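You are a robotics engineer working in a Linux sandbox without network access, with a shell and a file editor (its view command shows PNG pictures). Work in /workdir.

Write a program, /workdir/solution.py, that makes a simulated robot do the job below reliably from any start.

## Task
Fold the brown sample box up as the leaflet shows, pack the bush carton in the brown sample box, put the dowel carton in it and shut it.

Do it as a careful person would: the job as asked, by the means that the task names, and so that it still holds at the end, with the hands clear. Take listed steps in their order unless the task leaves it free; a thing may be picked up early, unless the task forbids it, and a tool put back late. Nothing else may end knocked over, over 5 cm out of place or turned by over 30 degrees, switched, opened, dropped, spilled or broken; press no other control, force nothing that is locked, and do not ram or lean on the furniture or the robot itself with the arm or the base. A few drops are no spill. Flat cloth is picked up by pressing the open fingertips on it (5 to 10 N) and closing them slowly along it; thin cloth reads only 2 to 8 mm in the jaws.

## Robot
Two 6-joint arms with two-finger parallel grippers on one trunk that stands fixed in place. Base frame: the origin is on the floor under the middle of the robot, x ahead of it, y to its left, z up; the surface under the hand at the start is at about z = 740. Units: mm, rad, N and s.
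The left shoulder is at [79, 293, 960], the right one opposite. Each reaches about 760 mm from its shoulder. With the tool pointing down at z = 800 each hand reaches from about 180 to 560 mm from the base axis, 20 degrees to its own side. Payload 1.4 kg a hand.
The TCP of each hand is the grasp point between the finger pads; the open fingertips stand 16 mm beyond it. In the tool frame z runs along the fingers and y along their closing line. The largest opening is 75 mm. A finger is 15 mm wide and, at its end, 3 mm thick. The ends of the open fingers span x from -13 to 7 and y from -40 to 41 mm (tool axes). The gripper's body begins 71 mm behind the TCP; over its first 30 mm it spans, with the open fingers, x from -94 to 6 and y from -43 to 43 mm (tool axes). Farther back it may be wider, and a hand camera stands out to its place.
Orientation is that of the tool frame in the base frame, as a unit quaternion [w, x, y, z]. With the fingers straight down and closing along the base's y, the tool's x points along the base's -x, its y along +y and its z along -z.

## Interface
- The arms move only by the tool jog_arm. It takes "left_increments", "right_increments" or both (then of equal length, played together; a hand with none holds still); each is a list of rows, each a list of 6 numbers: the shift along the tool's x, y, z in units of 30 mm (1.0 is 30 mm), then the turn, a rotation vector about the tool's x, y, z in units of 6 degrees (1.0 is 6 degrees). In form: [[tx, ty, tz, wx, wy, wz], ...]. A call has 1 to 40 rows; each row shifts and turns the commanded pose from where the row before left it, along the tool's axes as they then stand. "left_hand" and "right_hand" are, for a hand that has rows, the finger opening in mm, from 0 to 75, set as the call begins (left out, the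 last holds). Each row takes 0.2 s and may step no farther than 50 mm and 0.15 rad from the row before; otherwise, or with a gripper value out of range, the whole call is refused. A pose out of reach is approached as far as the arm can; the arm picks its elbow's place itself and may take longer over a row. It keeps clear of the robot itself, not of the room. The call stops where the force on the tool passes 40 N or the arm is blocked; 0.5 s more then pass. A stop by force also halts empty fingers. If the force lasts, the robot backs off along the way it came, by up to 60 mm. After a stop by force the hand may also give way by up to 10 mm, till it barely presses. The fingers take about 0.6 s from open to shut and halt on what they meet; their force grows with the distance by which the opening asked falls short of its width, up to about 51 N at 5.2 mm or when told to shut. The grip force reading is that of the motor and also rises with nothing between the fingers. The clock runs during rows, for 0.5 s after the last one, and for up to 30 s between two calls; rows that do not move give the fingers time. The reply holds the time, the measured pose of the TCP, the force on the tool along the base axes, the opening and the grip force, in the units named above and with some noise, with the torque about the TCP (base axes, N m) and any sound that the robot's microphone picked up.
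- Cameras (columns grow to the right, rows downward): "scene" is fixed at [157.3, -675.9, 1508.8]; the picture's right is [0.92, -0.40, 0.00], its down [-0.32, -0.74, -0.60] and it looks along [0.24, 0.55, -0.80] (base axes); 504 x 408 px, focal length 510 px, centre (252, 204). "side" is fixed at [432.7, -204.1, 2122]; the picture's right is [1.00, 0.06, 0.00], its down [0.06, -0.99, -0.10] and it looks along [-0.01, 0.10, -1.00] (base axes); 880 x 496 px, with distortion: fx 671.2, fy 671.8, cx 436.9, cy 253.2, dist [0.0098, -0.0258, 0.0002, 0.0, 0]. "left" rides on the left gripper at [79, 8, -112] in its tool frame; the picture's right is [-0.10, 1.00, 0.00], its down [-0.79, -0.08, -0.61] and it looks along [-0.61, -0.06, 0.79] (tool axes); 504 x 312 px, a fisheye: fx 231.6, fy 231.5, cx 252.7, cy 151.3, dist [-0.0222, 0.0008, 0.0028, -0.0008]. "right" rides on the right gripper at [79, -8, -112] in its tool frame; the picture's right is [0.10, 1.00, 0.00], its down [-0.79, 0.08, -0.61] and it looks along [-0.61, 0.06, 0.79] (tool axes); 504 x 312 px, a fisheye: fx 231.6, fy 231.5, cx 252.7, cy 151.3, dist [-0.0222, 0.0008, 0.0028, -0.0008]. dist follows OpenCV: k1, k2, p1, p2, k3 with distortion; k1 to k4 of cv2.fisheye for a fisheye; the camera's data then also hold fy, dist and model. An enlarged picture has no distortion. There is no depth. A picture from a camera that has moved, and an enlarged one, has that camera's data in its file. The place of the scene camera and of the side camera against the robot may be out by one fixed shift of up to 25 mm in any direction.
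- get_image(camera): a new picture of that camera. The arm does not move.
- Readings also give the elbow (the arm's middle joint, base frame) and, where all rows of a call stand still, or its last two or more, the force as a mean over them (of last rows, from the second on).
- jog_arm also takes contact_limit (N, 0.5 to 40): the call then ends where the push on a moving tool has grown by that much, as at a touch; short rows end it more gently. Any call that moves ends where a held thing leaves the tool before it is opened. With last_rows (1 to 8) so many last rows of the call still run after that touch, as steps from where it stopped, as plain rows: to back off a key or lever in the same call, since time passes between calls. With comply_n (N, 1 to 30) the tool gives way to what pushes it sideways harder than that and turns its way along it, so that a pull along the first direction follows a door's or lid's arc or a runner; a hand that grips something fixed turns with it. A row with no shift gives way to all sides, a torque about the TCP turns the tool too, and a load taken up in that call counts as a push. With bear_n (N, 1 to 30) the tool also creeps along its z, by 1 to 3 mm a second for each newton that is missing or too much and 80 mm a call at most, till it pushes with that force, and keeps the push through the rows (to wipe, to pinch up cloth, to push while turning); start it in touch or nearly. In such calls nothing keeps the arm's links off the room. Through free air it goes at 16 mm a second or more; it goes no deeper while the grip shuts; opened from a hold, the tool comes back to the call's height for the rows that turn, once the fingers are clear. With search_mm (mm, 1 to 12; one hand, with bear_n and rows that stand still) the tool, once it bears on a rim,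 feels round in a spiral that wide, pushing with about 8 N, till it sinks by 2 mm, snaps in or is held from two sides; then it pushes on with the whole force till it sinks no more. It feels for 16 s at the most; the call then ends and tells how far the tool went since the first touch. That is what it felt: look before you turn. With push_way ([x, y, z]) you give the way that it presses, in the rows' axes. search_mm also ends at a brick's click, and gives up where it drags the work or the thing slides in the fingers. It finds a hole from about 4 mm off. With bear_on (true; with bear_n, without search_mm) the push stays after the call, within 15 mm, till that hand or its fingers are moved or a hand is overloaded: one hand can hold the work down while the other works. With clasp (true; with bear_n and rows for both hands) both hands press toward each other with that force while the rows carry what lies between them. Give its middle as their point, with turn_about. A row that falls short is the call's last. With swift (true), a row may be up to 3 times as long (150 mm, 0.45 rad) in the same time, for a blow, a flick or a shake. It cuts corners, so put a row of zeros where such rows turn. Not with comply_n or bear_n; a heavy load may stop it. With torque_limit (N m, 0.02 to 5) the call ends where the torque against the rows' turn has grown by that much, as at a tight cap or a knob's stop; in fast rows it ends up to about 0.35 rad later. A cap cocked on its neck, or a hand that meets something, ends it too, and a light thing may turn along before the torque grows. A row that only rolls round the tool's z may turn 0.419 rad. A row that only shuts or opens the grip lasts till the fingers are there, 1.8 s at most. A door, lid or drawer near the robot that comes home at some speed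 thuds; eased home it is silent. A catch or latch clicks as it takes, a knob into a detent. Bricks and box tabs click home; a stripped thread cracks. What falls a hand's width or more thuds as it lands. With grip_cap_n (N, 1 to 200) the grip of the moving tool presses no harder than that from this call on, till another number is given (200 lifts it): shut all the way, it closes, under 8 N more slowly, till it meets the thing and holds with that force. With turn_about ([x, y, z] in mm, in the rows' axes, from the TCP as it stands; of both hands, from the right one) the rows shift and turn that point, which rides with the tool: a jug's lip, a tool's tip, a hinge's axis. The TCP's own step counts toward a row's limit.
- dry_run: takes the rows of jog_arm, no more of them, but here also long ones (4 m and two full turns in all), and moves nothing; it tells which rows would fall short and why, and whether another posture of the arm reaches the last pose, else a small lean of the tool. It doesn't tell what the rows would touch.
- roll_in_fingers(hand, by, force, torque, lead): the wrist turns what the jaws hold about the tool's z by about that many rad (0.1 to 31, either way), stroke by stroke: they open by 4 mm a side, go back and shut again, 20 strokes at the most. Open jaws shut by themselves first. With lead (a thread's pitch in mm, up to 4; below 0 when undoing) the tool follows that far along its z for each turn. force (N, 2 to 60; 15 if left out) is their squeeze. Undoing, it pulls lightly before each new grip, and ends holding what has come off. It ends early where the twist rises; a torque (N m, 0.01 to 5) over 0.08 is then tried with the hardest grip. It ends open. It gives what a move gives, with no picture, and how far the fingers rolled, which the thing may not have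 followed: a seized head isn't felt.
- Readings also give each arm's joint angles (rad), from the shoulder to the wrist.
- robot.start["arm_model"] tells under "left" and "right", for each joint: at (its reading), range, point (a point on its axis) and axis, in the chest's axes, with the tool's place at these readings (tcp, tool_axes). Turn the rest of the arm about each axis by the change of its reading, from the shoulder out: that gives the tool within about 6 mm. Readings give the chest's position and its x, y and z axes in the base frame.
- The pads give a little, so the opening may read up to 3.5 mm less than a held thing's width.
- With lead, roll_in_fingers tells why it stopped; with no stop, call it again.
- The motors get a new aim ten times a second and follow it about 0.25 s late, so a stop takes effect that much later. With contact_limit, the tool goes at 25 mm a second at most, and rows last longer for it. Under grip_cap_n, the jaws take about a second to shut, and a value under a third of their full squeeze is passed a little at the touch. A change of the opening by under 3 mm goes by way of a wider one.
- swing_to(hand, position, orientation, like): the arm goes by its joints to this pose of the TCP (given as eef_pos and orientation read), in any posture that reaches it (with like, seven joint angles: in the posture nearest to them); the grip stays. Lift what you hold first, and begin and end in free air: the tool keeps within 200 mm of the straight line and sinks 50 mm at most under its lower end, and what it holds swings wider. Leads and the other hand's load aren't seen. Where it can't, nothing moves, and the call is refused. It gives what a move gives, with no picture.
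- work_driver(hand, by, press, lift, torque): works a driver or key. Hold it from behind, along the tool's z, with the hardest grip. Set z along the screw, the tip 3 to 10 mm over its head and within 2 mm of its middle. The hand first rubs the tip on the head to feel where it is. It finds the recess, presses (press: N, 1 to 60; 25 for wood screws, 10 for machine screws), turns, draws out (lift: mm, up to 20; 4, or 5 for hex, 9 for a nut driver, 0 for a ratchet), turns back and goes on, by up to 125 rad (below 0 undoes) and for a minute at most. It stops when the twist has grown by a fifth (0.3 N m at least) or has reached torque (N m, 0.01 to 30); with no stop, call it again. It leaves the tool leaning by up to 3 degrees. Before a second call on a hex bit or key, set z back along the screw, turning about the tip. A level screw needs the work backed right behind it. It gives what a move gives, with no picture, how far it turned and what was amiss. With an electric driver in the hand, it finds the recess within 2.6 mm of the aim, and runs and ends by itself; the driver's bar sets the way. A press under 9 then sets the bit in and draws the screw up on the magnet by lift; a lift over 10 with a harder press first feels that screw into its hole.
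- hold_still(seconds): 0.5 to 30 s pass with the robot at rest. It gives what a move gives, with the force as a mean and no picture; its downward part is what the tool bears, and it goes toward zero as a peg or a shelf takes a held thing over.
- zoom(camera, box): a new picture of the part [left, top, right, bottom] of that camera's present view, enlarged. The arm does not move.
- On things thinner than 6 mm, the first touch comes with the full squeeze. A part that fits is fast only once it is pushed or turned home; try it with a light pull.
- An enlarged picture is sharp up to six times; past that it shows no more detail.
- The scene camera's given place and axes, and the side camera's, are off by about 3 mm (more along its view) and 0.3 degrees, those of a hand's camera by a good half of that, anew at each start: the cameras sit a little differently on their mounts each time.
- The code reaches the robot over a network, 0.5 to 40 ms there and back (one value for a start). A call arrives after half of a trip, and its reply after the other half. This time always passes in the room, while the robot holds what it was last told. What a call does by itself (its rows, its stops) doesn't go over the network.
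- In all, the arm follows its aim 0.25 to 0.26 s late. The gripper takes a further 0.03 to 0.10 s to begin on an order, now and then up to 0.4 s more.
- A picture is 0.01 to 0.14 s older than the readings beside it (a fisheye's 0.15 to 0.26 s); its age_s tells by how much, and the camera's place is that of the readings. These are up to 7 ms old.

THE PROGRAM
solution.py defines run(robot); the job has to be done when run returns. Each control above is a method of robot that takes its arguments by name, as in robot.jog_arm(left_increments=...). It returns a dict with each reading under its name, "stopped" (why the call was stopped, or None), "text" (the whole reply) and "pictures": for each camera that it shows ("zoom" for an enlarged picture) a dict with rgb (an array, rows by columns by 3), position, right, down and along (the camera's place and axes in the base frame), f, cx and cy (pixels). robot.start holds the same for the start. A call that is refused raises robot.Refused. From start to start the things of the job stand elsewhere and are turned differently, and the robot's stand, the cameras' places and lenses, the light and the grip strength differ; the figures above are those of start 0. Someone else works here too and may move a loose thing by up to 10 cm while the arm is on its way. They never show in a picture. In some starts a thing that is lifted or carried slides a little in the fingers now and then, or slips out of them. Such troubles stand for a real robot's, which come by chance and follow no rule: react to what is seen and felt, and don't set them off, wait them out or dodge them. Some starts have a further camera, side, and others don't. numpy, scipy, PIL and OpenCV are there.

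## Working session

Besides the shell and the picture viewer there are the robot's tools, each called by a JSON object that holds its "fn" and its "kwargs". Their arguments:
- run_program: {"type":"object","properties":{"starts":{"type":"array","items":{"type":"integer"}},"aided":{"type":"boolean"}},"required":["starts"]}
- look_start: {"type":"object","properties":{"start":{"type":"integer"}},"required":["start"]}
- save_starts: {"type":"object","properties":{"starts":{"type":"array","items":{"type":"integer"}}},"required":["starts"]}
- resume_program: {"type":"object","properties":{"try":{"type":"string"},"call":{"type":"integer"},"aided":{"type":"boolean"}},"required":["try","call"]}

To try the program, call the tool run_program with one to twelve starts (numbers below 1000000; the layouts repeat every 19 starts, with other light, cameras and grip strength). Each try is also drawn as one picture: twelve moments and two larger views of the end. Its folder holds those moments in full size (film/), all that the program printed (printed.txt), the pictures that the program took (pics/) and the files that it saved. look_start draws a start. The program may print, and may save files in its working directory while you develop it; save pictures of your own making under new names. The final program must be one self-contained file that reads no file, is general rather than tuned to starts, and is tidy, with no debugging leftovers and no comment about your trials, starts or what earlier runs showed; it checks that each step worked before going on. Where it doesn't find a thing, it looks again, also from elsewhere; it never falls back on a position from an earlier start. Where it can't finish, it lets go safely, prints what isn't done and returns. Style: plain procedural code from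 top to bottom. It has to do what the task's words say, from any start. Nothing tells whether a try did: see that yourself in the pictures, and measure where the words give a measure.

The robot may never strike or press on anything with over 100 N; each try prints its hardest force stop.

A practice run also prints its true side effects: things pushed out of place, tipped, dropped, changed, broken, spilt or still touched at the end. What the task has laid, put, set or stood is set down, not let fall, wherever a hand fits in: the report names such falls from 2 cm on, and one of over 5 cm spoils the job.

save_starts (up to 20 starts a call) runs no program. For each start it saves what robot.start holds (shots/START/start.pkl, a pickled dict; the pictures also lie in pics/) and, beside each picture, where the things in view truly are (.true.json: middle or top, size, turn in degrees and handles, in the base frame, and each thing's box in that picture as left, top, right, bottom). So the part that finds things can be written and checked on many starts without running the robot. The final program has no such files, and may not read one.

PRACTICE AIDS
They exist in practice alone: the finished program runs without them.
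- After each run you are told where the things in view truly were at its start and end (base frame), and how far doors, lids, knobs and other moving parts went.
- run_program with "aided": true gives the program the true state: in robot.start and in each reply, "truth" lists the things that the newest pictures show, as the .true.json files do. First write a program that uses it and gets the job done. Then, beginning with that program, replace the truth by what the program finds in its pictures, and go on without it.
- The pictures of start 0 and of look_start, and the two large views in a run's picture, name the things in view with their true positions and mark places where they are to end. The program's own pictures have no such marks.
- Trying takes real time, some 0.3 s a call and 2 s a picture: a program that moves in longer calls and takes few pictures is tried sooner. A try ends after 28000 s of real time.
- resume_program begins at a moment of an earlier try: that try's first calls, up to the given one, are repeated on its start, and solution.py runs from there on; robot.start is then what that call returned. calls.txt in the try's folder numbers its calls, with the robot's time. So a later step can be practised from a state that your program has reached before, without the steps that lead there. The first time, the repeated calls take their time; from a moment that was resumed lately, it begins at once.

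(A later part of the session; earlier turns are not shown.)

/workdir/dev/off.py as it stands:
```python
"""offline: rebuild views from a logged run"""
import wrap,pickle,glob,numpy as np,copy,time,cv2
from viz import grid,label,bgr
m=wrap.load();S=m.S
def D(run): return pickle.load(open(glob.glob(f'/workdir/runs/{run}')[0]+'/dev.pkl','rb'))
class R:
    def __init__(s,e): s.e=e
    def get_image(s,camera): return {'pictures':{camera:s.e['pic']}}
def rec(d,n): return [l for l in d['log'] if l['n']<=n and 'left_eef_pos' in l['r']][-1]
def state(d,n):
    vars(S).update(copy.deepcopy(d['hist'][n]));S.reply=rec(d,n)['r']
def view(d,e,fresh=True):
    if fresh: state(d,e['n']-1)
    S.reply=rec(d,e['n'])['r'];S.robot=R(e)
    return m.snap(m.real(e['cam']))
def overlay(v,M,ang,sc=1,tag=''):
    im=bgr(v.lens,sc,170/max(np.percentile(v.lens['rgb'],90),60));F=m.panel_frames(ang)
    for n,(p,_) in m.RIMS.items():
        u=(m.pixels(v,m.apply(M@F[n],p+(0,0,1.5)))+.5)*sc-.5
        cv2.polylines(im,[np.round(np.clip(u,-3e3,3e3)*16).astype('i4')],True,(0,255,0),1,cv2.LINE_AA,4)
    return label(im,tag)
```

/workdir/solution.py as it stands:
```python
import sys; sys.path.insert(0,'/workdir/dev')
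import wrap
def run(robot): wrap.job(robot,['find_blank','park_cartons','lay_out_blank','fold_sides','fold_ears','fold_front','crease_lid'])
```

```bash
cd /workdir/dev; python tr.py 065_start9 174 210; echo; python tr.py 065_start15 517 557
```

```text
174 travel r [84 35 79][154  35  79] w70 G0 F1  [384 -24 175]  
175 bend r [82 34 19][152  34  19] w70 G0 F1    
176 bend r [81 38 14][117  38  15] w35 G4 F6  [407 -31 172]  
177 bend r [65 38 32][78 38 44] w18 G20 F17 nside:92 [410 -31 172]  
178 bend nside:134 [390 -26 172]  
179 bend r [92 36 22] w2 G25 F6 nside:78 [387 -21 175]  
180 fingers r [68 38 23][123  38  13] w56 G0 F1    
181 bend r [70 38 84][126  38  84] w56 G0 F2    
182 travel r [21 40 89][96 40 90] w75 G0 F2    
184 travel r [40 40 80][115  40  88] w75 G0 F7    
185 flatten r [33 41  3][107  41  15] w75 G0 F13    
186 flatten r [31 41  3][96 41 41] w75 G0 F13 nside:94   
187 flatten r [32 40  3][88 40 37] w65 G0 F13 nside:103   
188 flatten r [34 40  4][81 40 32] w54 G0 F11 nside:112   
189 flatten r [35 40  4][74 40 27] w45 G0 F13 nside:122   
190 flatten r [36 40  4][68 40 23] w37 G0 F13 nside:134   
191 flatten r [41 40  5][66 40 21] w31 G3 F11 nside:138 nfear:-3 nbear:-3 [389 -21 175]  
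192 flatten nfear:-9 nbear:-9   
193 flatten r [44 41 12][115  39  35] w75 G0 F4 nside:65 nfear:0 nbear:0 [393 -22 175]  
194 flatten r [44 40 82][119  40  83] w75 G0 F3 nside:68   
195 travel r [20 39 91][95 39 92] w75 G0 F2    
197 travel r [40 41 79][115  40  87] w75 G0 F5    
198 flatten r [32 41  3][106  41  15] w75 G0 F13 nside:76 [399 -23 175]  
199 flatten r [31 42  4][95 42 41] w74 G0 F13 nside:91   
200 flatten r [32 41  4][88 41 37] w65 G0 F13 nside:100   
201 flatten r [34 40  4][80 40 32] w54 G0 F12 nside:110   
202 flatten r [35 40  4][73 40 27] w45 G0 F13 nside:119   
203 flatten r [36 39  4][67 39 23] w36 G0 F13 nside:131   
204 flatten r [39 40  4][65 39 21] w31 G3 F11 nside:136 nfear:-3 nbear:-3   
205 flatten r [42 40  5][64 39 20] w26 G4 F12 nside:139 nfear:-6 nbear:-6   
206 flatten nfear:-7 nbear:-8   
207 flatten r [38 42  6][110  42  28] w75 G0 F2 nside:83 nfear:-0 nbear:-0 [401 -24 175]  
208 flatten r [42 41 81][117  41  82] w75 G0 F7    
209 travel r [19 39 91][93 39 91] w75 G0 F2    

517 travel r [150 216  84][ 92 199  87] w60 G0 F1  [394 -19 178]  
518 travel r [138 212  83][ 78 212  83] w60 G0 F5    
519 bend r [136 214  20][ 76 214  20] w60 G0 F2    
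520 bend r [104 217  15][ 77 217  15] w27 G0 F4  [401 -15 182]  
521 bend r [ 66 211  20] w2 G24 F9 nwing:136 [396 -16 178]  
522 bend    
523 bend r [ 90 210  28] w2 G24 F12 nwing:80   
524 fingers r [122 214  14][ 66 214  24] w56 G0 F3    
525 bend r [123 214  85][ 67 214  85] w56 G0 F1    
526 travel r [ 16 221  90][ 91 221  90] w75 G0 F3    
528 travel r [ 42 222  82][117 222  89] w75 G0 F4    
529 flatten r [ 35 219   2][109 219  14] w75 G0 F13    
530 flatten r [ 34 220   3][ 98 220  40] w74 G0 F15    
531 flatten r [ 35 219   2][ 91 219  36] w65 G0 F16 nwing:85 [396 -13 180]  
532 flatten r [ 38 219   2][ 84 219  31] w54 G0 F13 nwing:94   
533 flatten r [ 40 219   3][ 78 219  27] w44 G0 F11 nwing:105   
534 flatten r [ 41 218   3][ 71 219  22] w36 G0 F12 nwing:114   
535 flatten r [ 42 218   2][ 67 218  18] w30 G0 F14 nwing:122   
536 flatten r [ 42 218   2][ 63 218  16] w25 G0 F12 nwing:128   
537 flatten r [ 43 218   2][ 61 218  14] w21 G0 F11 nwing:137   
538 flatten    
539 flatten r [ 39 221   5][111 221  26] w75 G0 F2 nwing:81 [398 -14 181]  
540 flatten r [ 46 221  84][121 221  83] w75 G0 F4    
541 travel r [ 16 219  90][ 91 219  89] w75 G0 F2    
543 travel r [ 45 221  79][120 221  87] w75 G0 F6    
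544 flatten r [ 35 220   2][109 219  14] w75 G0 F13    
545 flatten r [ 33 220   3][ 97 220  40] w74 G0 F13    
546 flatten r [ 36 220   3][ 91 219  37] w65 G0 F12 nwing:88   
547 flatten r [ 40 219   2][ 86 219  31] w54 G0 F14 nwing:98   
548 flatten r [ 41 219   3][ 78 219  27] w44 G0 F13 nwing:110   
549 flatten r [ 42 218   2][ 72 219  22] w36 G0 F12 nwing:119   
550 flatten r [ 42 218   2][ 67 218  19] w30 G0 F12 nwing:129   
551 flatten r [ 42 218   3][ 63 218  16] w25 G0 F13 nwing:139   
552 flatten r [ 44 218   2][ 61 218  14] w21 G0 F13 nwing:146 [399 -13 182]  
553 flatten    
554 flatten r [ 39 221   5][111 221  26] w75 G0 F2 nwing:87 [400 -14 182]  
555 flatten r [ 46 222  83][121 222  83] w75 G0 F6    
556 travel r [ 15 220  90][ 90 220  90] w75 G0 F1    
```

```bash
cd /workdir; grep -n "^def " dev/ops.py dev/lib.py; sed -n '/^def grab_front/,$p' dev/ops.py; cat runs/061*/solution.py; cat runs/060*/solution.py
```

```text
dev/ops.py:4:def crease(B,n,along=0,ang={}):
dev/ops.py:8:def home_az(h,p): return np.degrees(np.arctan2(*(S.arm[h]['point'][0]-p)[1::-1]))
dev/ops.py:9:def lean(h,p,tilt,daz=0):
dev/ops.py:12:def raised(T,d): return pose(p=(0,0,d))@T
dev/ops.py:13:def tip(h): return apply(where(h),(0,0,16))
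dev/ops.py:14:def rolled(r,s): return rot([0,-np.radians(r),0])@facing(90*s)
dev/ops.py:15:def drag(B,G,pts,N=8):
dev/ops.py:32:def calibrate(h,B):
dev/ops.py:46:def hold(h,p,N=14,tilt=25,daz=0):
dev/ops.py:50:def unhold(h,d=90):
dev/ops.py:52:def arc(r,th,out=0):
dev/ops.py:55:def grip_of(h): return S.r[h+'_gripper_force']
dev/ops.py:56:def W(h): return S.r[h+'_width']
dev/ops.py:57:def ways(alongs,tops): return [(t,p,a,s) for t in tops for p in (0,15,25,-15,35) for a in alongs for s in (1,-1)]
dev/ops.py:58:def tell(h,n,t,C,s):
dev/ops.py:61:def lift_pass(h,n,alongs,width,dwell=3,variants=None):
dev/ops.py:95:def over_pass(h,n,alongs,width,overs,dwell=7,carry=None):
dev/ops.py:115:def crease_it(h,n,alongs,width,target,overs,carry=None):
dev/ops.py:122:def ear(h,n,over=140,dwell=7,depth=24,side=85):
dev/ops.py:139:def jaw(C,s,pitch,r,w,a,z,N=0,f=1):
dev/ops.py:142:def pick_pass(h,n,alongs,width):
dev/ops.py:148:def carton(name):
dev/ops.py:151:def shift_carton(h,A,G,lift=40):
dev/ops.py:161:def front_roll(h,o,pitch=-22,along=48):
dev/ops.py:187:def flatten(h,n,alongs,width,th,dwell=7):
dev/ops.py:206:def stick(B,y,z,pitch,x=0,F=(0,0,0)):
dev/ops.py:209:def wall_grip(B,pitch,along=0,up=0): return B@at(facing(0,pitch),(along,-73,30+up))
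dev/ops.py:210:def grab_front(o,along=0):
dev/ops.py:216:def let_go(o,w=45,d=70):
dev/ops.py:218:def sweep_flap(h):
dev/ops.py:224:def lid_point(back,lid,u,v=0):
dev/ops.py:227:def raise_lid(h,o,tilt=12):
dev/ops.py:232:def push_lid(h,steps,pitch=35,u=115,F=(0,0,0)):
dev/ops.py:236:def fork(B,r,w,y,z,F=(0,0,0),which=1,x=0):
dev/ops.py:240:def flap_point(lid,flap,d,back=90):
dev/ops.py:242:def bend_pass(h,n,variants,width,target,dwell=3):
dev/ops.py:272:def tuck(h,o):
dev/ops.py:293:def lid_up(h,o):
dev/lib.py:10:def read_pose(r, h):
dev/lib.py:13:def init(robot, start=None):
dev/lib.py:23:def joints(h):
dev/lib.py:25:def true_pose(h, q, x=None):
dev/lib.py:29:def where(h): return true_pose(h, joints(h))
dev/lib.py:30:def solve(h, G, q):
dev/lib.py:35:def tool(p, z=(0, 0, -1), x=(-1, 0, 0)):
dev/lib.py:39:def at(R, p, tip=(0, 0, 16)):
dev/lib.py:41:def facing(az, pitch=0, roll=0):
dev/lib.py:44:def between(A, B, t):
dev/lib.py:46:def densify(A, path, step, astep):
dev/lib.py:52:def rows(A, path):
dev/lib.py:59:def push(F, T, tip=(0, 0, 16)):
dev/lib.py:63:def move(step=25, astep=0.12, still=0, grip={}, opts={}, dry=False, **paths):
dev/lib.py:102:def felt(h):
dev/lib.py:108:def snap(cam, box=None, tag=''):
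dev/lib.py:116:def save():
dev/lib.py:119:def keep():
dev/lib.py:123:def resume(robot, run, n):
dev/lib.py:128:def wait(t):
dev/lib.py:130:def box():
dev/lib.py:142:def rep(tag):
dev/lib.py:146:def truth_state(truth):
dev/lib.py:150:def look(tag, p=None, w=260, cam='scene'):
dev/lib.py:158:def pose_error(A, B):
dev/lib.py:161:def eye(h, q, X, x): return true_pose(h, q, x) @ X @ pose(rot(x[18:]), x[15:18])
dev/lib.py:162:def fit_cal(h, obs):
dev/lib.py:169:def spheres(h, q, w):
dev/lib.py:181:def clearance(q, w):
dev/lib.py:186:def clear_check(Q, grip):
dev/lib.py:198:def margin(h, path, w=20, why=False):
dev/lib.py:214:def choose(h, make, variants, want=15):
dev/lib.py:223:def transit(h, G, grip=None, opts={}):
dev/lib.py:232:def panel_points(B, ang, step=4):
dev/lib.py:241:def gaps(h, T, w, P):
dev/lib.py:250:def touch(h, T, w, B, ang, lim=6, skip=()):
dev/lib.py:256:def trim(h, gain=1):
def grab_front(o,along=0):
    B,ang=box()
    pitch,=choose(o,lambda p:[wall_grip(B,p,along,u) for u in (0,70)],[(-10,),(-20,),(-30,)])
    transit(o,wall_grip(B,pitch,along,70),45,FREE)
    move(**{o:wall_grip(B,pitch,along)},step=15)
    move(**{o:wall_grip(B,pitch,along)},grip={o:0},opts={'grip_cap_n':20},still=4);rep('grabbed')
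def let_go(o,w=45,d=70):
    T=S.goal[o];move(**{o:T},grip={o:w},opts=FREE,still=1);move(**{o:raised(T,d)})
def sweep_flap(h):
    B,ang=box();Y=274.8
    transit(h,stick(B,Y+60,70,30)[0],0,FREE)
    move(**{h:[stick(B,Y+a,z,p) for a,z,p in ((55,14,35),(25,22,35),(0,34,25),(-2,34,25))]},step=10,still=1);rep('swept')
    wait(7);rep('wait')
    move(**{h:[stick(B,Y+a,z,p) for a,z,p in ((40,30,35),(60,70,45))]});rep('let go')
def lid_point(back,lid,u,v=0):
    F=panel_frames({'back':back,'lid':lid})['lid']
    return apply(F,(0,131.7+u,v))
def raise_lid(h,o,tilt=12):
    B,ang=box();T=S.goal[o]
    move(**{o:B@turn((1,0,0),(0,-78,0),np.radians(tilt))@inv(B)@T,h:stick(B,335,70,45)},astep=.05);rep('tilted')
    move(**{h:[stick(B,320,20,45),stick(B,250,20,45)]},step=20)
    move(**{o:raised(T,-2)},astep=.05);rep('under')
def push_lid(h,steps,pitch=35,u=115,F=(0,0,0)):
    B,ang=box()
    move(**{h:[stick(B,*lid_point(b,l,u)[1:],pitch,F=F) for b,l in steps]},step=15)

def fork(B,r,w,y,z,F=(0,0,0),which=1,x=0):
    """camera toward the box's +x; leaning r to the front; which=1: the front finger's tip at (y,z)"""
    t=(0,which*w/2,16)
    return push(B[:3,:3]@np.array(F,float),B@at(rot([0,0,-np.pi/2])@rolled(-r,1),(x,y,z),t),t)
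def flap_point(lid,flap,d,back=90):
    return apply(panel_frames({'back':back,'lid':lid,'flap':flap})['flap'],(0,274.8+d,0))[1:]
def bend_pass(h,n,variants,width,target,dwell=3):
    B,ang=box();t0=np.radians(ang[n]);span=width*np.cos(t0)+1.5*np.sin(t0);a=-min(26,75-span-8)
    def path(top,pitch,along,s):
        C=crease(B,n,along,ang)
        return [jaw(C,s,pitch,top,30,a,0,12),jaw(C,s,pitch,0,75,a,75),jaw(C,s,pitch,0,75,a,0,14),jaw(C,s,pitch,25,60,a,0,14)]
    top,pitch,along,s=choose(h,path,variants,8)
    C=crease(B,n,along,ang)
    def A(*v,**k): return jaw(C,s,pitch,*v,**k)
    def inner(): return apply(inv(C)@where(h),(0,-s*W(h)/2,16))
    def say(t): tell(h,n,t,C,s)
    transit(h,A(0,75,a,75)[0],75,FREE)
    move(**{h:[A(0,75,a,8),A(0,75,a,1,14)]},step=15);say('down')
    z=inner()[2]+.5;w=span-a-1
    for k in range(4):
        move(**{h:A(0,w,a,z,14)},grip={h:w},still=1);say('grip')
        if grip_of(h)>3: break
        w-=3.2
    w=W(h)-1;w0=w
    def end(r): return w0-(span-a)+width*np.cos(np.radians(target-r))-(a+3)*np.cos(np.radians(r))
    for r in np.linspace(0,top,7)[1:]:
        w-=3.5
        move(**{h:A(r,w+1,a,z+1,15)},astep=.06,grip={h:w});say('roll')
        if w<end(r)+2: break
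    top=r
    while w>end(top)+2.5:
        w=min(w-3.2,max(end(top),w-9))
        move(**{h:A(top,w,a,z+1,15)},grip={h:w});say('close')
    wait(dwell);say('wait')
    move(**{h:A(top,75,a,z+1,4)},grip={h:75},still=1)
    move(**{h:[A(top,75,a,8),A(top*.5,75,a-5,20),A(0,75,a-8,80)]});rep('let go')
def tuck(h,o):
    def say(t):
        B1,a=box();p=apply(inv(B1)@where(o),(0,W(o)/2,16))[1:];q=apply(inv(B1)@where(h),(0,0,16))[1:]
        rep(f'{t} L{p.round()} F{felt(o).round()} R{q.round()}')
    B,ang=box()
    move(left=[fork(B,50,30,-150,60),fork(B,25,45,-140,170)],right=stick(B,*lid_point(90,55,85)[1:],45));say('away')
    B,ang=box();f0=ang['flap']
    y,z=flap_point(55,f0,25)
    move(left=fork(B,25,45,y-3,z+15),grip={o:45})
    move(left=fork(B,25,45,*flap_point(57,f0+7,25),F=(0,0,-1.5)),step=8);say('on flap')
    move(right=stick(B,70,150,45))
    B,ang=box()
    transit(h,fork(B,-18,0,95,90)[0])
    move(right=fork(B,-18,0,84,14),step=15,still=1)
    move(right=[fork(B,-18,0,81,6),fork(B,-18,0,81,1,F=(0,0,-14))],step=5);say('stop')
    B=B@pose(p=(0,apply(inv(B)@where(h),(0,0,16))[1]-80,0))
    def go(l,f,N):
        p=flap_point(l,f,25);r=np.array([76.5,56.7])-p;r/=np.linalg.norm(r)
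        move(left=fork(B,25,45,*p,F=(0,N*r[0]+r[1],N*r[1]-r[0])),step=8);trim(o,.8);say(f'{l},{f} {p.round()}')
    for l,f,N in ((58,f0+8,1),(59,70,3),(60,82,5),(61,94,6.5),(62,105,7.5),(64,105,7.5),(67,105,7.5),(70,105,7.5),(73,105,7.5),(76,103,7)): go(l,f,N)
    look('in');S.var['B']=B
def lid_up(h,o):
    grab_front(o)
    transit(h,stick(box()[0],335,90,45)[0],0)
    raise_lid(h,o)
    push_lid(h,[(t,0) for t in (25,35,45)],45,u=125)
    push_lid(h,[(t,0) for t in (55,65,75)],45)
    push_lid(h,[(85,0),(90,5)],40)
    push_lid(h,[(90,12)],35);rep('lid12')
    B,ang=box()
    move(left=fork(B,0,30,-78,32),grip={o:30},opts=FREE,still=1)
    move(left=[fork(B,20,30,-78,48),fork(B,50,30,-78,50)],astep=.08);rep('rolled')
    for l,p in ((25,35),(40,30),(55,25)):
        push_lid(h,[(90,l)],p,u=100)
    rep('lid55')
import sys; sys.path.insert(0,'/workdir/dev')
from ops import *
def run(robot):
  try:
    resume(robot,60,382)
    h='right';o='left';B=S.var['B']
    def say(t):
        B1,a=box();p=apply(inv(B1)@where(o),(0,-W(o)/2,16))[1:]
        rep(f'{t} U{p.round()} F{felt(o).round()}')
    S.var['biasleft']=0;S.goal[o]=where(o);S.push[o]=push(felt(o),where(o),(0,22,16))[1]
    for r,y,z,F in ((20,-26,81,(0,2,-3)),(12,-30,75,(0,1,-4)),(5,-34,68,(0,0,-5)),(0,-38,62,(0,0,-6)),(-5,-40,58,(0,0,-10))):
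        move(left=fork(B,r,45,y,z,F,-1),step=6,astep=.06);say(r)
    wait(5);say('wait')
    unhold(h);say('right off')
    move(left=fork(B,-5,45,-40,59,(0,0,-2),-1));say('light')
    move(left=fork(B,-5,45,-40,66,(0,0,0),-1),step=3);say('66')
    move(left=fork(B,-5,45,-40,140,(0,0,0),-1),step=10);say('off')
    wait(10);say('10s');wait(20);say('30s')
    look('end',B[:3,3])
  finally: save()
import sys; sys.path.insert(0,'/workdir/dev')
from ops import *
def run(robot):
  try:
    resume(robot,56,335)
    h='right';o='left'
    V=[(40,p,a,s) for p in (0,15,25,-15) for a,s in ((30,1),(-30,-1))]
    bend_pass(h,'flap',V,46.7,92)
    lid_up(h,o)
    tuck(h,o)
  finally: save()
```

```bash
cd /workdir; sed -n 204,210p dev/ops.py; sed -n 39,43p dev/lib.py; sed -n 59,62p dev/lib.py; sed -n 232,262p dev/lib.py; cat runs/060*/printed.txt | cut -c1-260 | tail -42; cat runs/061*/printed.txt | cut -c1-260; cat dev/mock3.py
```

```text
    wait(dwell);say('wait')
    move(**{h:[O(0,45,-20,25,0),O(0,45,10,30,0),O(0,45,15,80,0)]});rep('let go')
def stick(B,y,z,pitch,x=0,F=(0,0,0)):
    """fingertips' leading corner at (x,y,z) of the box frame, camera toward the box's front"""
    return push(B[:3,:3]@np.array(F,float),B@at(rot([0,0,np.pi/2])@rolled(-pitch,-1),(x,y,z),(0,3,16)))
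def wall_grip(B,pitch,along=0,up=0): return B@at(facing(0,pitch),(along,-73,30+up))
def grab_front(o,along=0):
def at(R, p, tip=(0, 0, 16)):
    return pose(R, np.asarray(p, float) - R @ np.asarray(tip, float))
def facing(az, pitch=0, roll=0):
    """tool x toward azimuth az; pitch>0 leans the top backward (fingertips lead); roll about the tool's x"""
    return rot([0, 0, np.radians(az)]) @ rot([0, -np.radians(pitch), 0]) @ rot([np.radians(roll), 0, 0]) @ np.diag([1., -1, -1])
def push(F, T, tip=(0, 0, 16)):
    """a waypoint: pose T and the wrench about the TCP of force F (world, N) exerted at tip"""
    F = np.asarray(F, float)
    return T, np.r_[F, np.cross(T[:3, :3] @ tip, F) / 1000]
def panel_points(B, ang, step=4):
    F = panel_frames(ang); out = {}
    for n, (_, _, _, poly) in PANELS.items():
        poly = np.array(poly, float); lo, hi = poly.min(0), poly.max(0)
        g = np.stack(np.meshgrid(*[np.arange(a, b, step) for a, b in zip(lo, hi)]), -1).reshape(-1, 2)
        e = np.concatenate([np.linspace(a, b, int(np.linalg.norm(b - a) / 2) + 2) for a, b in zip(poly, np.roll(poly, -1, 0))])
        g = np.r_[g[vis0.inside(poly, g)], e]
        out[n] = apply(B @ F[n], np.c_[g, np.full(len(g), 1.5)])
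    return out
def gaps(h, T, w, P):
    x, y, z = apply(inv(T), P).T; d = 16 - z; ay = abs(y) - w / 2
    fin = np.max([x - 7, (-8 - .93 * d - x) * .73, -ay, (ay - 3 - .29 * np.minimum(d, 71)) * .96, -d, d - 88], 0)
    body = np.max([x - 6, -94 - x, abs(y) - 43, z + 71, -101 - z], 0)
    motor = np.max([np.hypot(x + 44.7, y) - 32, z + 101, -200 - z], 0)
    e = 8 if h == 'left' else -8
    cam = np.sqrt((x - 84) ** 2 + (y - e) ** 2 + (z + 118) ** 2) - 20
    stalk = np.max([np.hypot(y - e / 2, z + 123) - 8, x - 79, -10 - x], 0)
    return dict(root=np.where(d > 30, fin, 99), tip=np.where(d <= 30, fin, 99), body=body, motor=motor, cam=cam, stalk=stalk)
def touch(h, T, w, B, ang, lim=6, skip=()):
    T = T[0] if isinstance(T, tuple) else T
    PP = panel_points(B, ang); g = np.mgrid[-150:151:5, -150:151:5].reshape(2, -1).T
    PP['table'] = np.c_[g + T[:2, 3], np.full(len(g), 738.5)]
    return [f'{n}/{k}:{v.min() - 1.5:.0f}' for n, P in PP.items() if n not in skip for k, v in gaps(h, T, w, P).items() if v.min() - 1.5 < lim and not (k == 'tip' and n == 'table')]

def trim(h, gain=1):
    S.var['bias' + h] = S.var.get('bias' + h, 0) + gain * (S.q[h] - joints(h))
choose right ((29, 'body'), (40, 0, -30, -1))
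337 down in [-23.4   0.5] out [51.1  1.4] roll 0.7 w 74.5 G 0.2 F 17 th 31.5
338 grip in [-22.9   0.9] out [42.5  1.1] roll 0.2 w 65.4 G 0.0 F 16 th 31.5
339 grip in [-22.7   0.8] out [41.3  1.3] roll 0.5 w 64.0 G 8.5 F 16 th 32.4
340 roll in [-20.8   1. ] out [37.5  8.6] roll 7.4 w 58.8 G 0.2 F 18 th 43.9
341 roll in [-20.1   1.6] out [33.9 15.1] roll 14.1 w 55.6 G 0.1 F 18 th 53.3
342 roll in [-19.9   2. ] out [28.9 20.8] roll 21.0 w 52.3 G 0.1 F 14 th 62.5
343 roll in [-19.6   1.9] out [23.5 24.7] roll 27.8 w 48.8 G 0.1 F 15 th 70.4
344 roll in [-18.7   2.5] out [18.6 28. ] roll 34.4 w 45.2 G 0.0 F 14 th 77.1
345 roll in [-12.7   2.7] out [17.8 31. ] roll 42.8 w 41.6 G 0.0 F 15 th 69.4
346 wait in [-12.8   2.8] out [17.7 31.1] roll 42.8 w 41.6 G 0.0 F 15 th 69.3
348 let go [401.9 -16.9] 172.4 bear+:87 flap:38 w 0.0 74.6
choose left ((114, 'joint3'), (-10,))
351 grabbed [401.9 -17.1] 172.4 inner:100 w 9.1 74.6
353 tilted [402.2 -15.4] 172.4 z756.0 tilt11 back:-2 w 9.1 0.0
355 under [402.6 -15. ] 172.3 top:80 back:8 lid:7 flap:44 w 9.1 0.0
359 lid12 [402.6 -12.8] 172.1 bear+:90 bear-:90 inner:101 back:90 lid:10 flap:38 w 9.0 0.0
361 rolled [408.  -16.2] 171.1 z747.0 tilt4 top:78 lid:6 w 30.2 0.0
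364 lid55 [413. -13.] 173.8 lid:52 wing-:87 w 30.2 0.0
365 away L[-132.  169.] F[0. 0. 1.] R[  7. 108.] [414.2 -11. ] 173.7 lid:54 w 30.0 0.0
367 on flap L[-70. 131.] F[ 0. -1. -2.] R[  7. 107.] [414.2 -11. ] 173.7 lid:55 flap:44 w 45.0 0.0
371 stop L[-71. 131.] F[-0. -1. -2.] R[86. -3.] [414.2 -11. ] 173.7  w 45.0 0.0
372 58,45.6 [-70. 128.] L[-71. 128.] F[-0. -1. -2.] R[82. -3.] [414.2 -15.6] 173.9 lid:56 flap:45 w 45.1 0.0
373 59,70 [-67. 116.] L[-66. 118.] F[-0. -3. -3.] R[80. -3.] [414. -17.] 173.8 lid:58 flap:63 w 45.2 0.0
374 60,82 [-64. 109.] L[-61. 110.] F[-0. -5. -3.] R[80. -3.] [414. -17.] 173.8 flap:82 w 45.2 0.0
375 61,94 [-61. 104.] L[-54. 105.] F[-1. -5. -3.] R[80. -3.] [414. -17.] 173.8 flap:100 w 45.2 0.0
376 62,105 [-57. 100.] L[-47.  99.] F[-1. -4. -2.] R[80. -3.] [414. -17.] 173.8 lid:54 flap:112 w 45.2 0.0
377 64,105 [-58.  95.] L[-49.  98.] F[-1. -3. -2.] R[80. -3.] [414. -17.] 173.8  w 45.2 0.0
378 67,105 [-60.  88.] L[-53.  93.] F[-0. -2. -2.] R[80. -3.] [414. -17.] 173.8 lid:58 flap:110 w 45.4 0.0
379 70,105 [-62.  81.] L[-57.  84.] F[-0. -2. -2.] R[80. -3.] [414. -17.] 173.8 lid:63 flap:106 w 45.2 0.0
380 73,105 [-63.  74.] L[-60.  76.] F[-0. -2. -3.] R[80. -3.] [414. -17.] 173.8 lid:67 flap:104 w 45.4 0.0
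381 76,103 [-64.  66.] L[-65.  68.] F[-0. -1. -3.] R[80. -3.] [414. -17.] 173.8 lid:73 flap:99 w 45.4 0.0
382 in picture
383 20 U[-23.  82.] F[-0. -1. -3.] [414.2 -17. ] 173.7 back:89 lid:76 flap:97 w 45.1 0.0
384 12 U[-27.  69.] F[-0.  1. -2.] [414.2 -17. ] 173.7 lid:83 wing+:88 wing-:88 flap:95 w 45.1 0.0
385 5 U[-29.  60.] F[ 0.  1. -2.] [414.2 -11.8] 173.9 lid:87 flap:92 w 45.1 0.0
386 0 U[-30.  56.] F[ 0.  1. -4.] [414.4 -11.6] 173.9 lid:90 flap:90 w 45.1 0.0
387 -5 U[-30.  51.] F[ 0.  2. -8.] [414.4 -11.6] 173.9 lid:92 flap:88 w 45.0 0.0
388 wait U[-30.  51.] F[ 0.  2. -8.] [414.4 -11.6] 173.9  w 45.0 0.0
389 right off U[-30.  51.] F[ 0.  2. -8.] [414.4 -11.6] 173.9  w 45.0 0.0
390 light U[-32.  53.] F[0. 1. 0.] [414.2 -11.2] 173.9  w 45.0 0.0
391 66 U[-34.  60.] F[1. 0. 2.] [414.2 -11.2] 173.9  w 45.0 0.0
392 off U[-33. 140.] F[0. 0. 0.] [414.2 -11.2] 173.9  w 45.0 0.0
393 10s U[-33. 140.] F[0. 0. 0.] [414.2 -11.2] 173.9  w 45.0 0.0
394 30s U[-33. 140.] F[0. 0. 0.] [414.2 -11.2] 173.9  w 45.0 0.0
395 end picture
"""kinematic mock with faked vision: python3 mock3.py START step,step [place] [angles]"""
import sys,os,json,glob,numpy as np,traceback
sys.path.insert(0,'/workdir/dev')
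import wrap,mock2
i=int(sys.argv[1]);steps=sys.argv[2].split(',');os.chdir('/tmp')
R=mock2.Mock(i);m,P=wrap.setup(R);S=m.S;wrap.instrument(m,P);P.verbose=True;m.begin(P)
p=np.load('/workdir/dev/true_poses.npy')[i];side=-1 if abs(p[2])<1 else 1;m.load_arms(side)
S.place=np.array([p[0],side*p[1],(np.degrees(p[2]) if side>0 else 180-np.degrees(p[2]))%360]);S.sets=[];S.cartons={}
for f in glob.glob(f'/workdir/shots/{i}/pics/*.true.json'):
    d=json.load(open(f))
    S.cartons.update({k:v[:3] for k,v in wrap.truth(d if isinstance(d,list) else d['things'],side)[2].items()})
if len(sys.argv)>3: S.place=np.array(eval(sys.argv[3]),float);S.cartons={'bush':np.array([310,250,0.]),'dowel':np.array([420,250,0.])}
if len(sys.argv)>4: S.angles.update(eval(sys.argv[4]))
m.look=lambda h,*u:True
m.find_carton=lambda v,name,*a:S.cartons[name].copy()
m.holding=lambda *a:True
m.sightings=lambda V,p:[(v,0,0) for v in V]
m.calibrate=lambda s:S.place
play=m.play
def pl(ways,o,sl):
    rows=m.plan_rows(ways,sl);w=(999,)
    for k,row in rows:
        q={h:row[h][2] if h in row else S.joints[h] for h in m.HANDS};(a,ra),(b,rb)=(m.spheres(h,q[h]) for h in m.HANDS)
        w=min(w,((np.linalg.norm(a[:,None]-b,axis=2)-ra[:,None]-rb).min()-25,'other'))
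        for h in row:
            c,r=m.spheres(h,m.inverse(h,row[h][1],q[h])[0]);c0,_=m.spheres(h,q[h])
            w=min(w,(np.min((c[:,0]-r)[abs(c[:,2]-830)<40+r],initial=999)-185,'body',h),((c0[:,2]-r).min()-742,'table',h),(200*min(*(q[h]-S.arm[h].low),*(S.arm[h].high-q[h]))-5,'joint',h))
    if w[0]<0: print('  TIGHT',P.n+1,round(w[0]),w[1:],[f.name for f in traceback.extract_stack() if f.filename.endswith('sol.py')][-4:-1])
    return play(ways,o,sl)
m.play=pl
for n in os.environ.get('TRACE','').split(','):
    if n:
        def mk(f):
            def g(*a,**k):
                print('  ',f.__name__,[x.round() if isinstance(x,np.ndarray) and x.size<5 else x for x in a if not callable(x) and np.size(x)<5]);return f(*a,**k)
            g.__name__=f.__name__;return g
        setattr(m,n,mk(getattr(m,n)))
rf=m.roll_front
def roll_front(): rf();return True
m.roll_front=roll_front
m.rest(*m.HANDS)
for s in steps: print(i,s,m.attempt(getattr(m,s)),'t',round(R.t),'calls',P.n,S.place.round())
```

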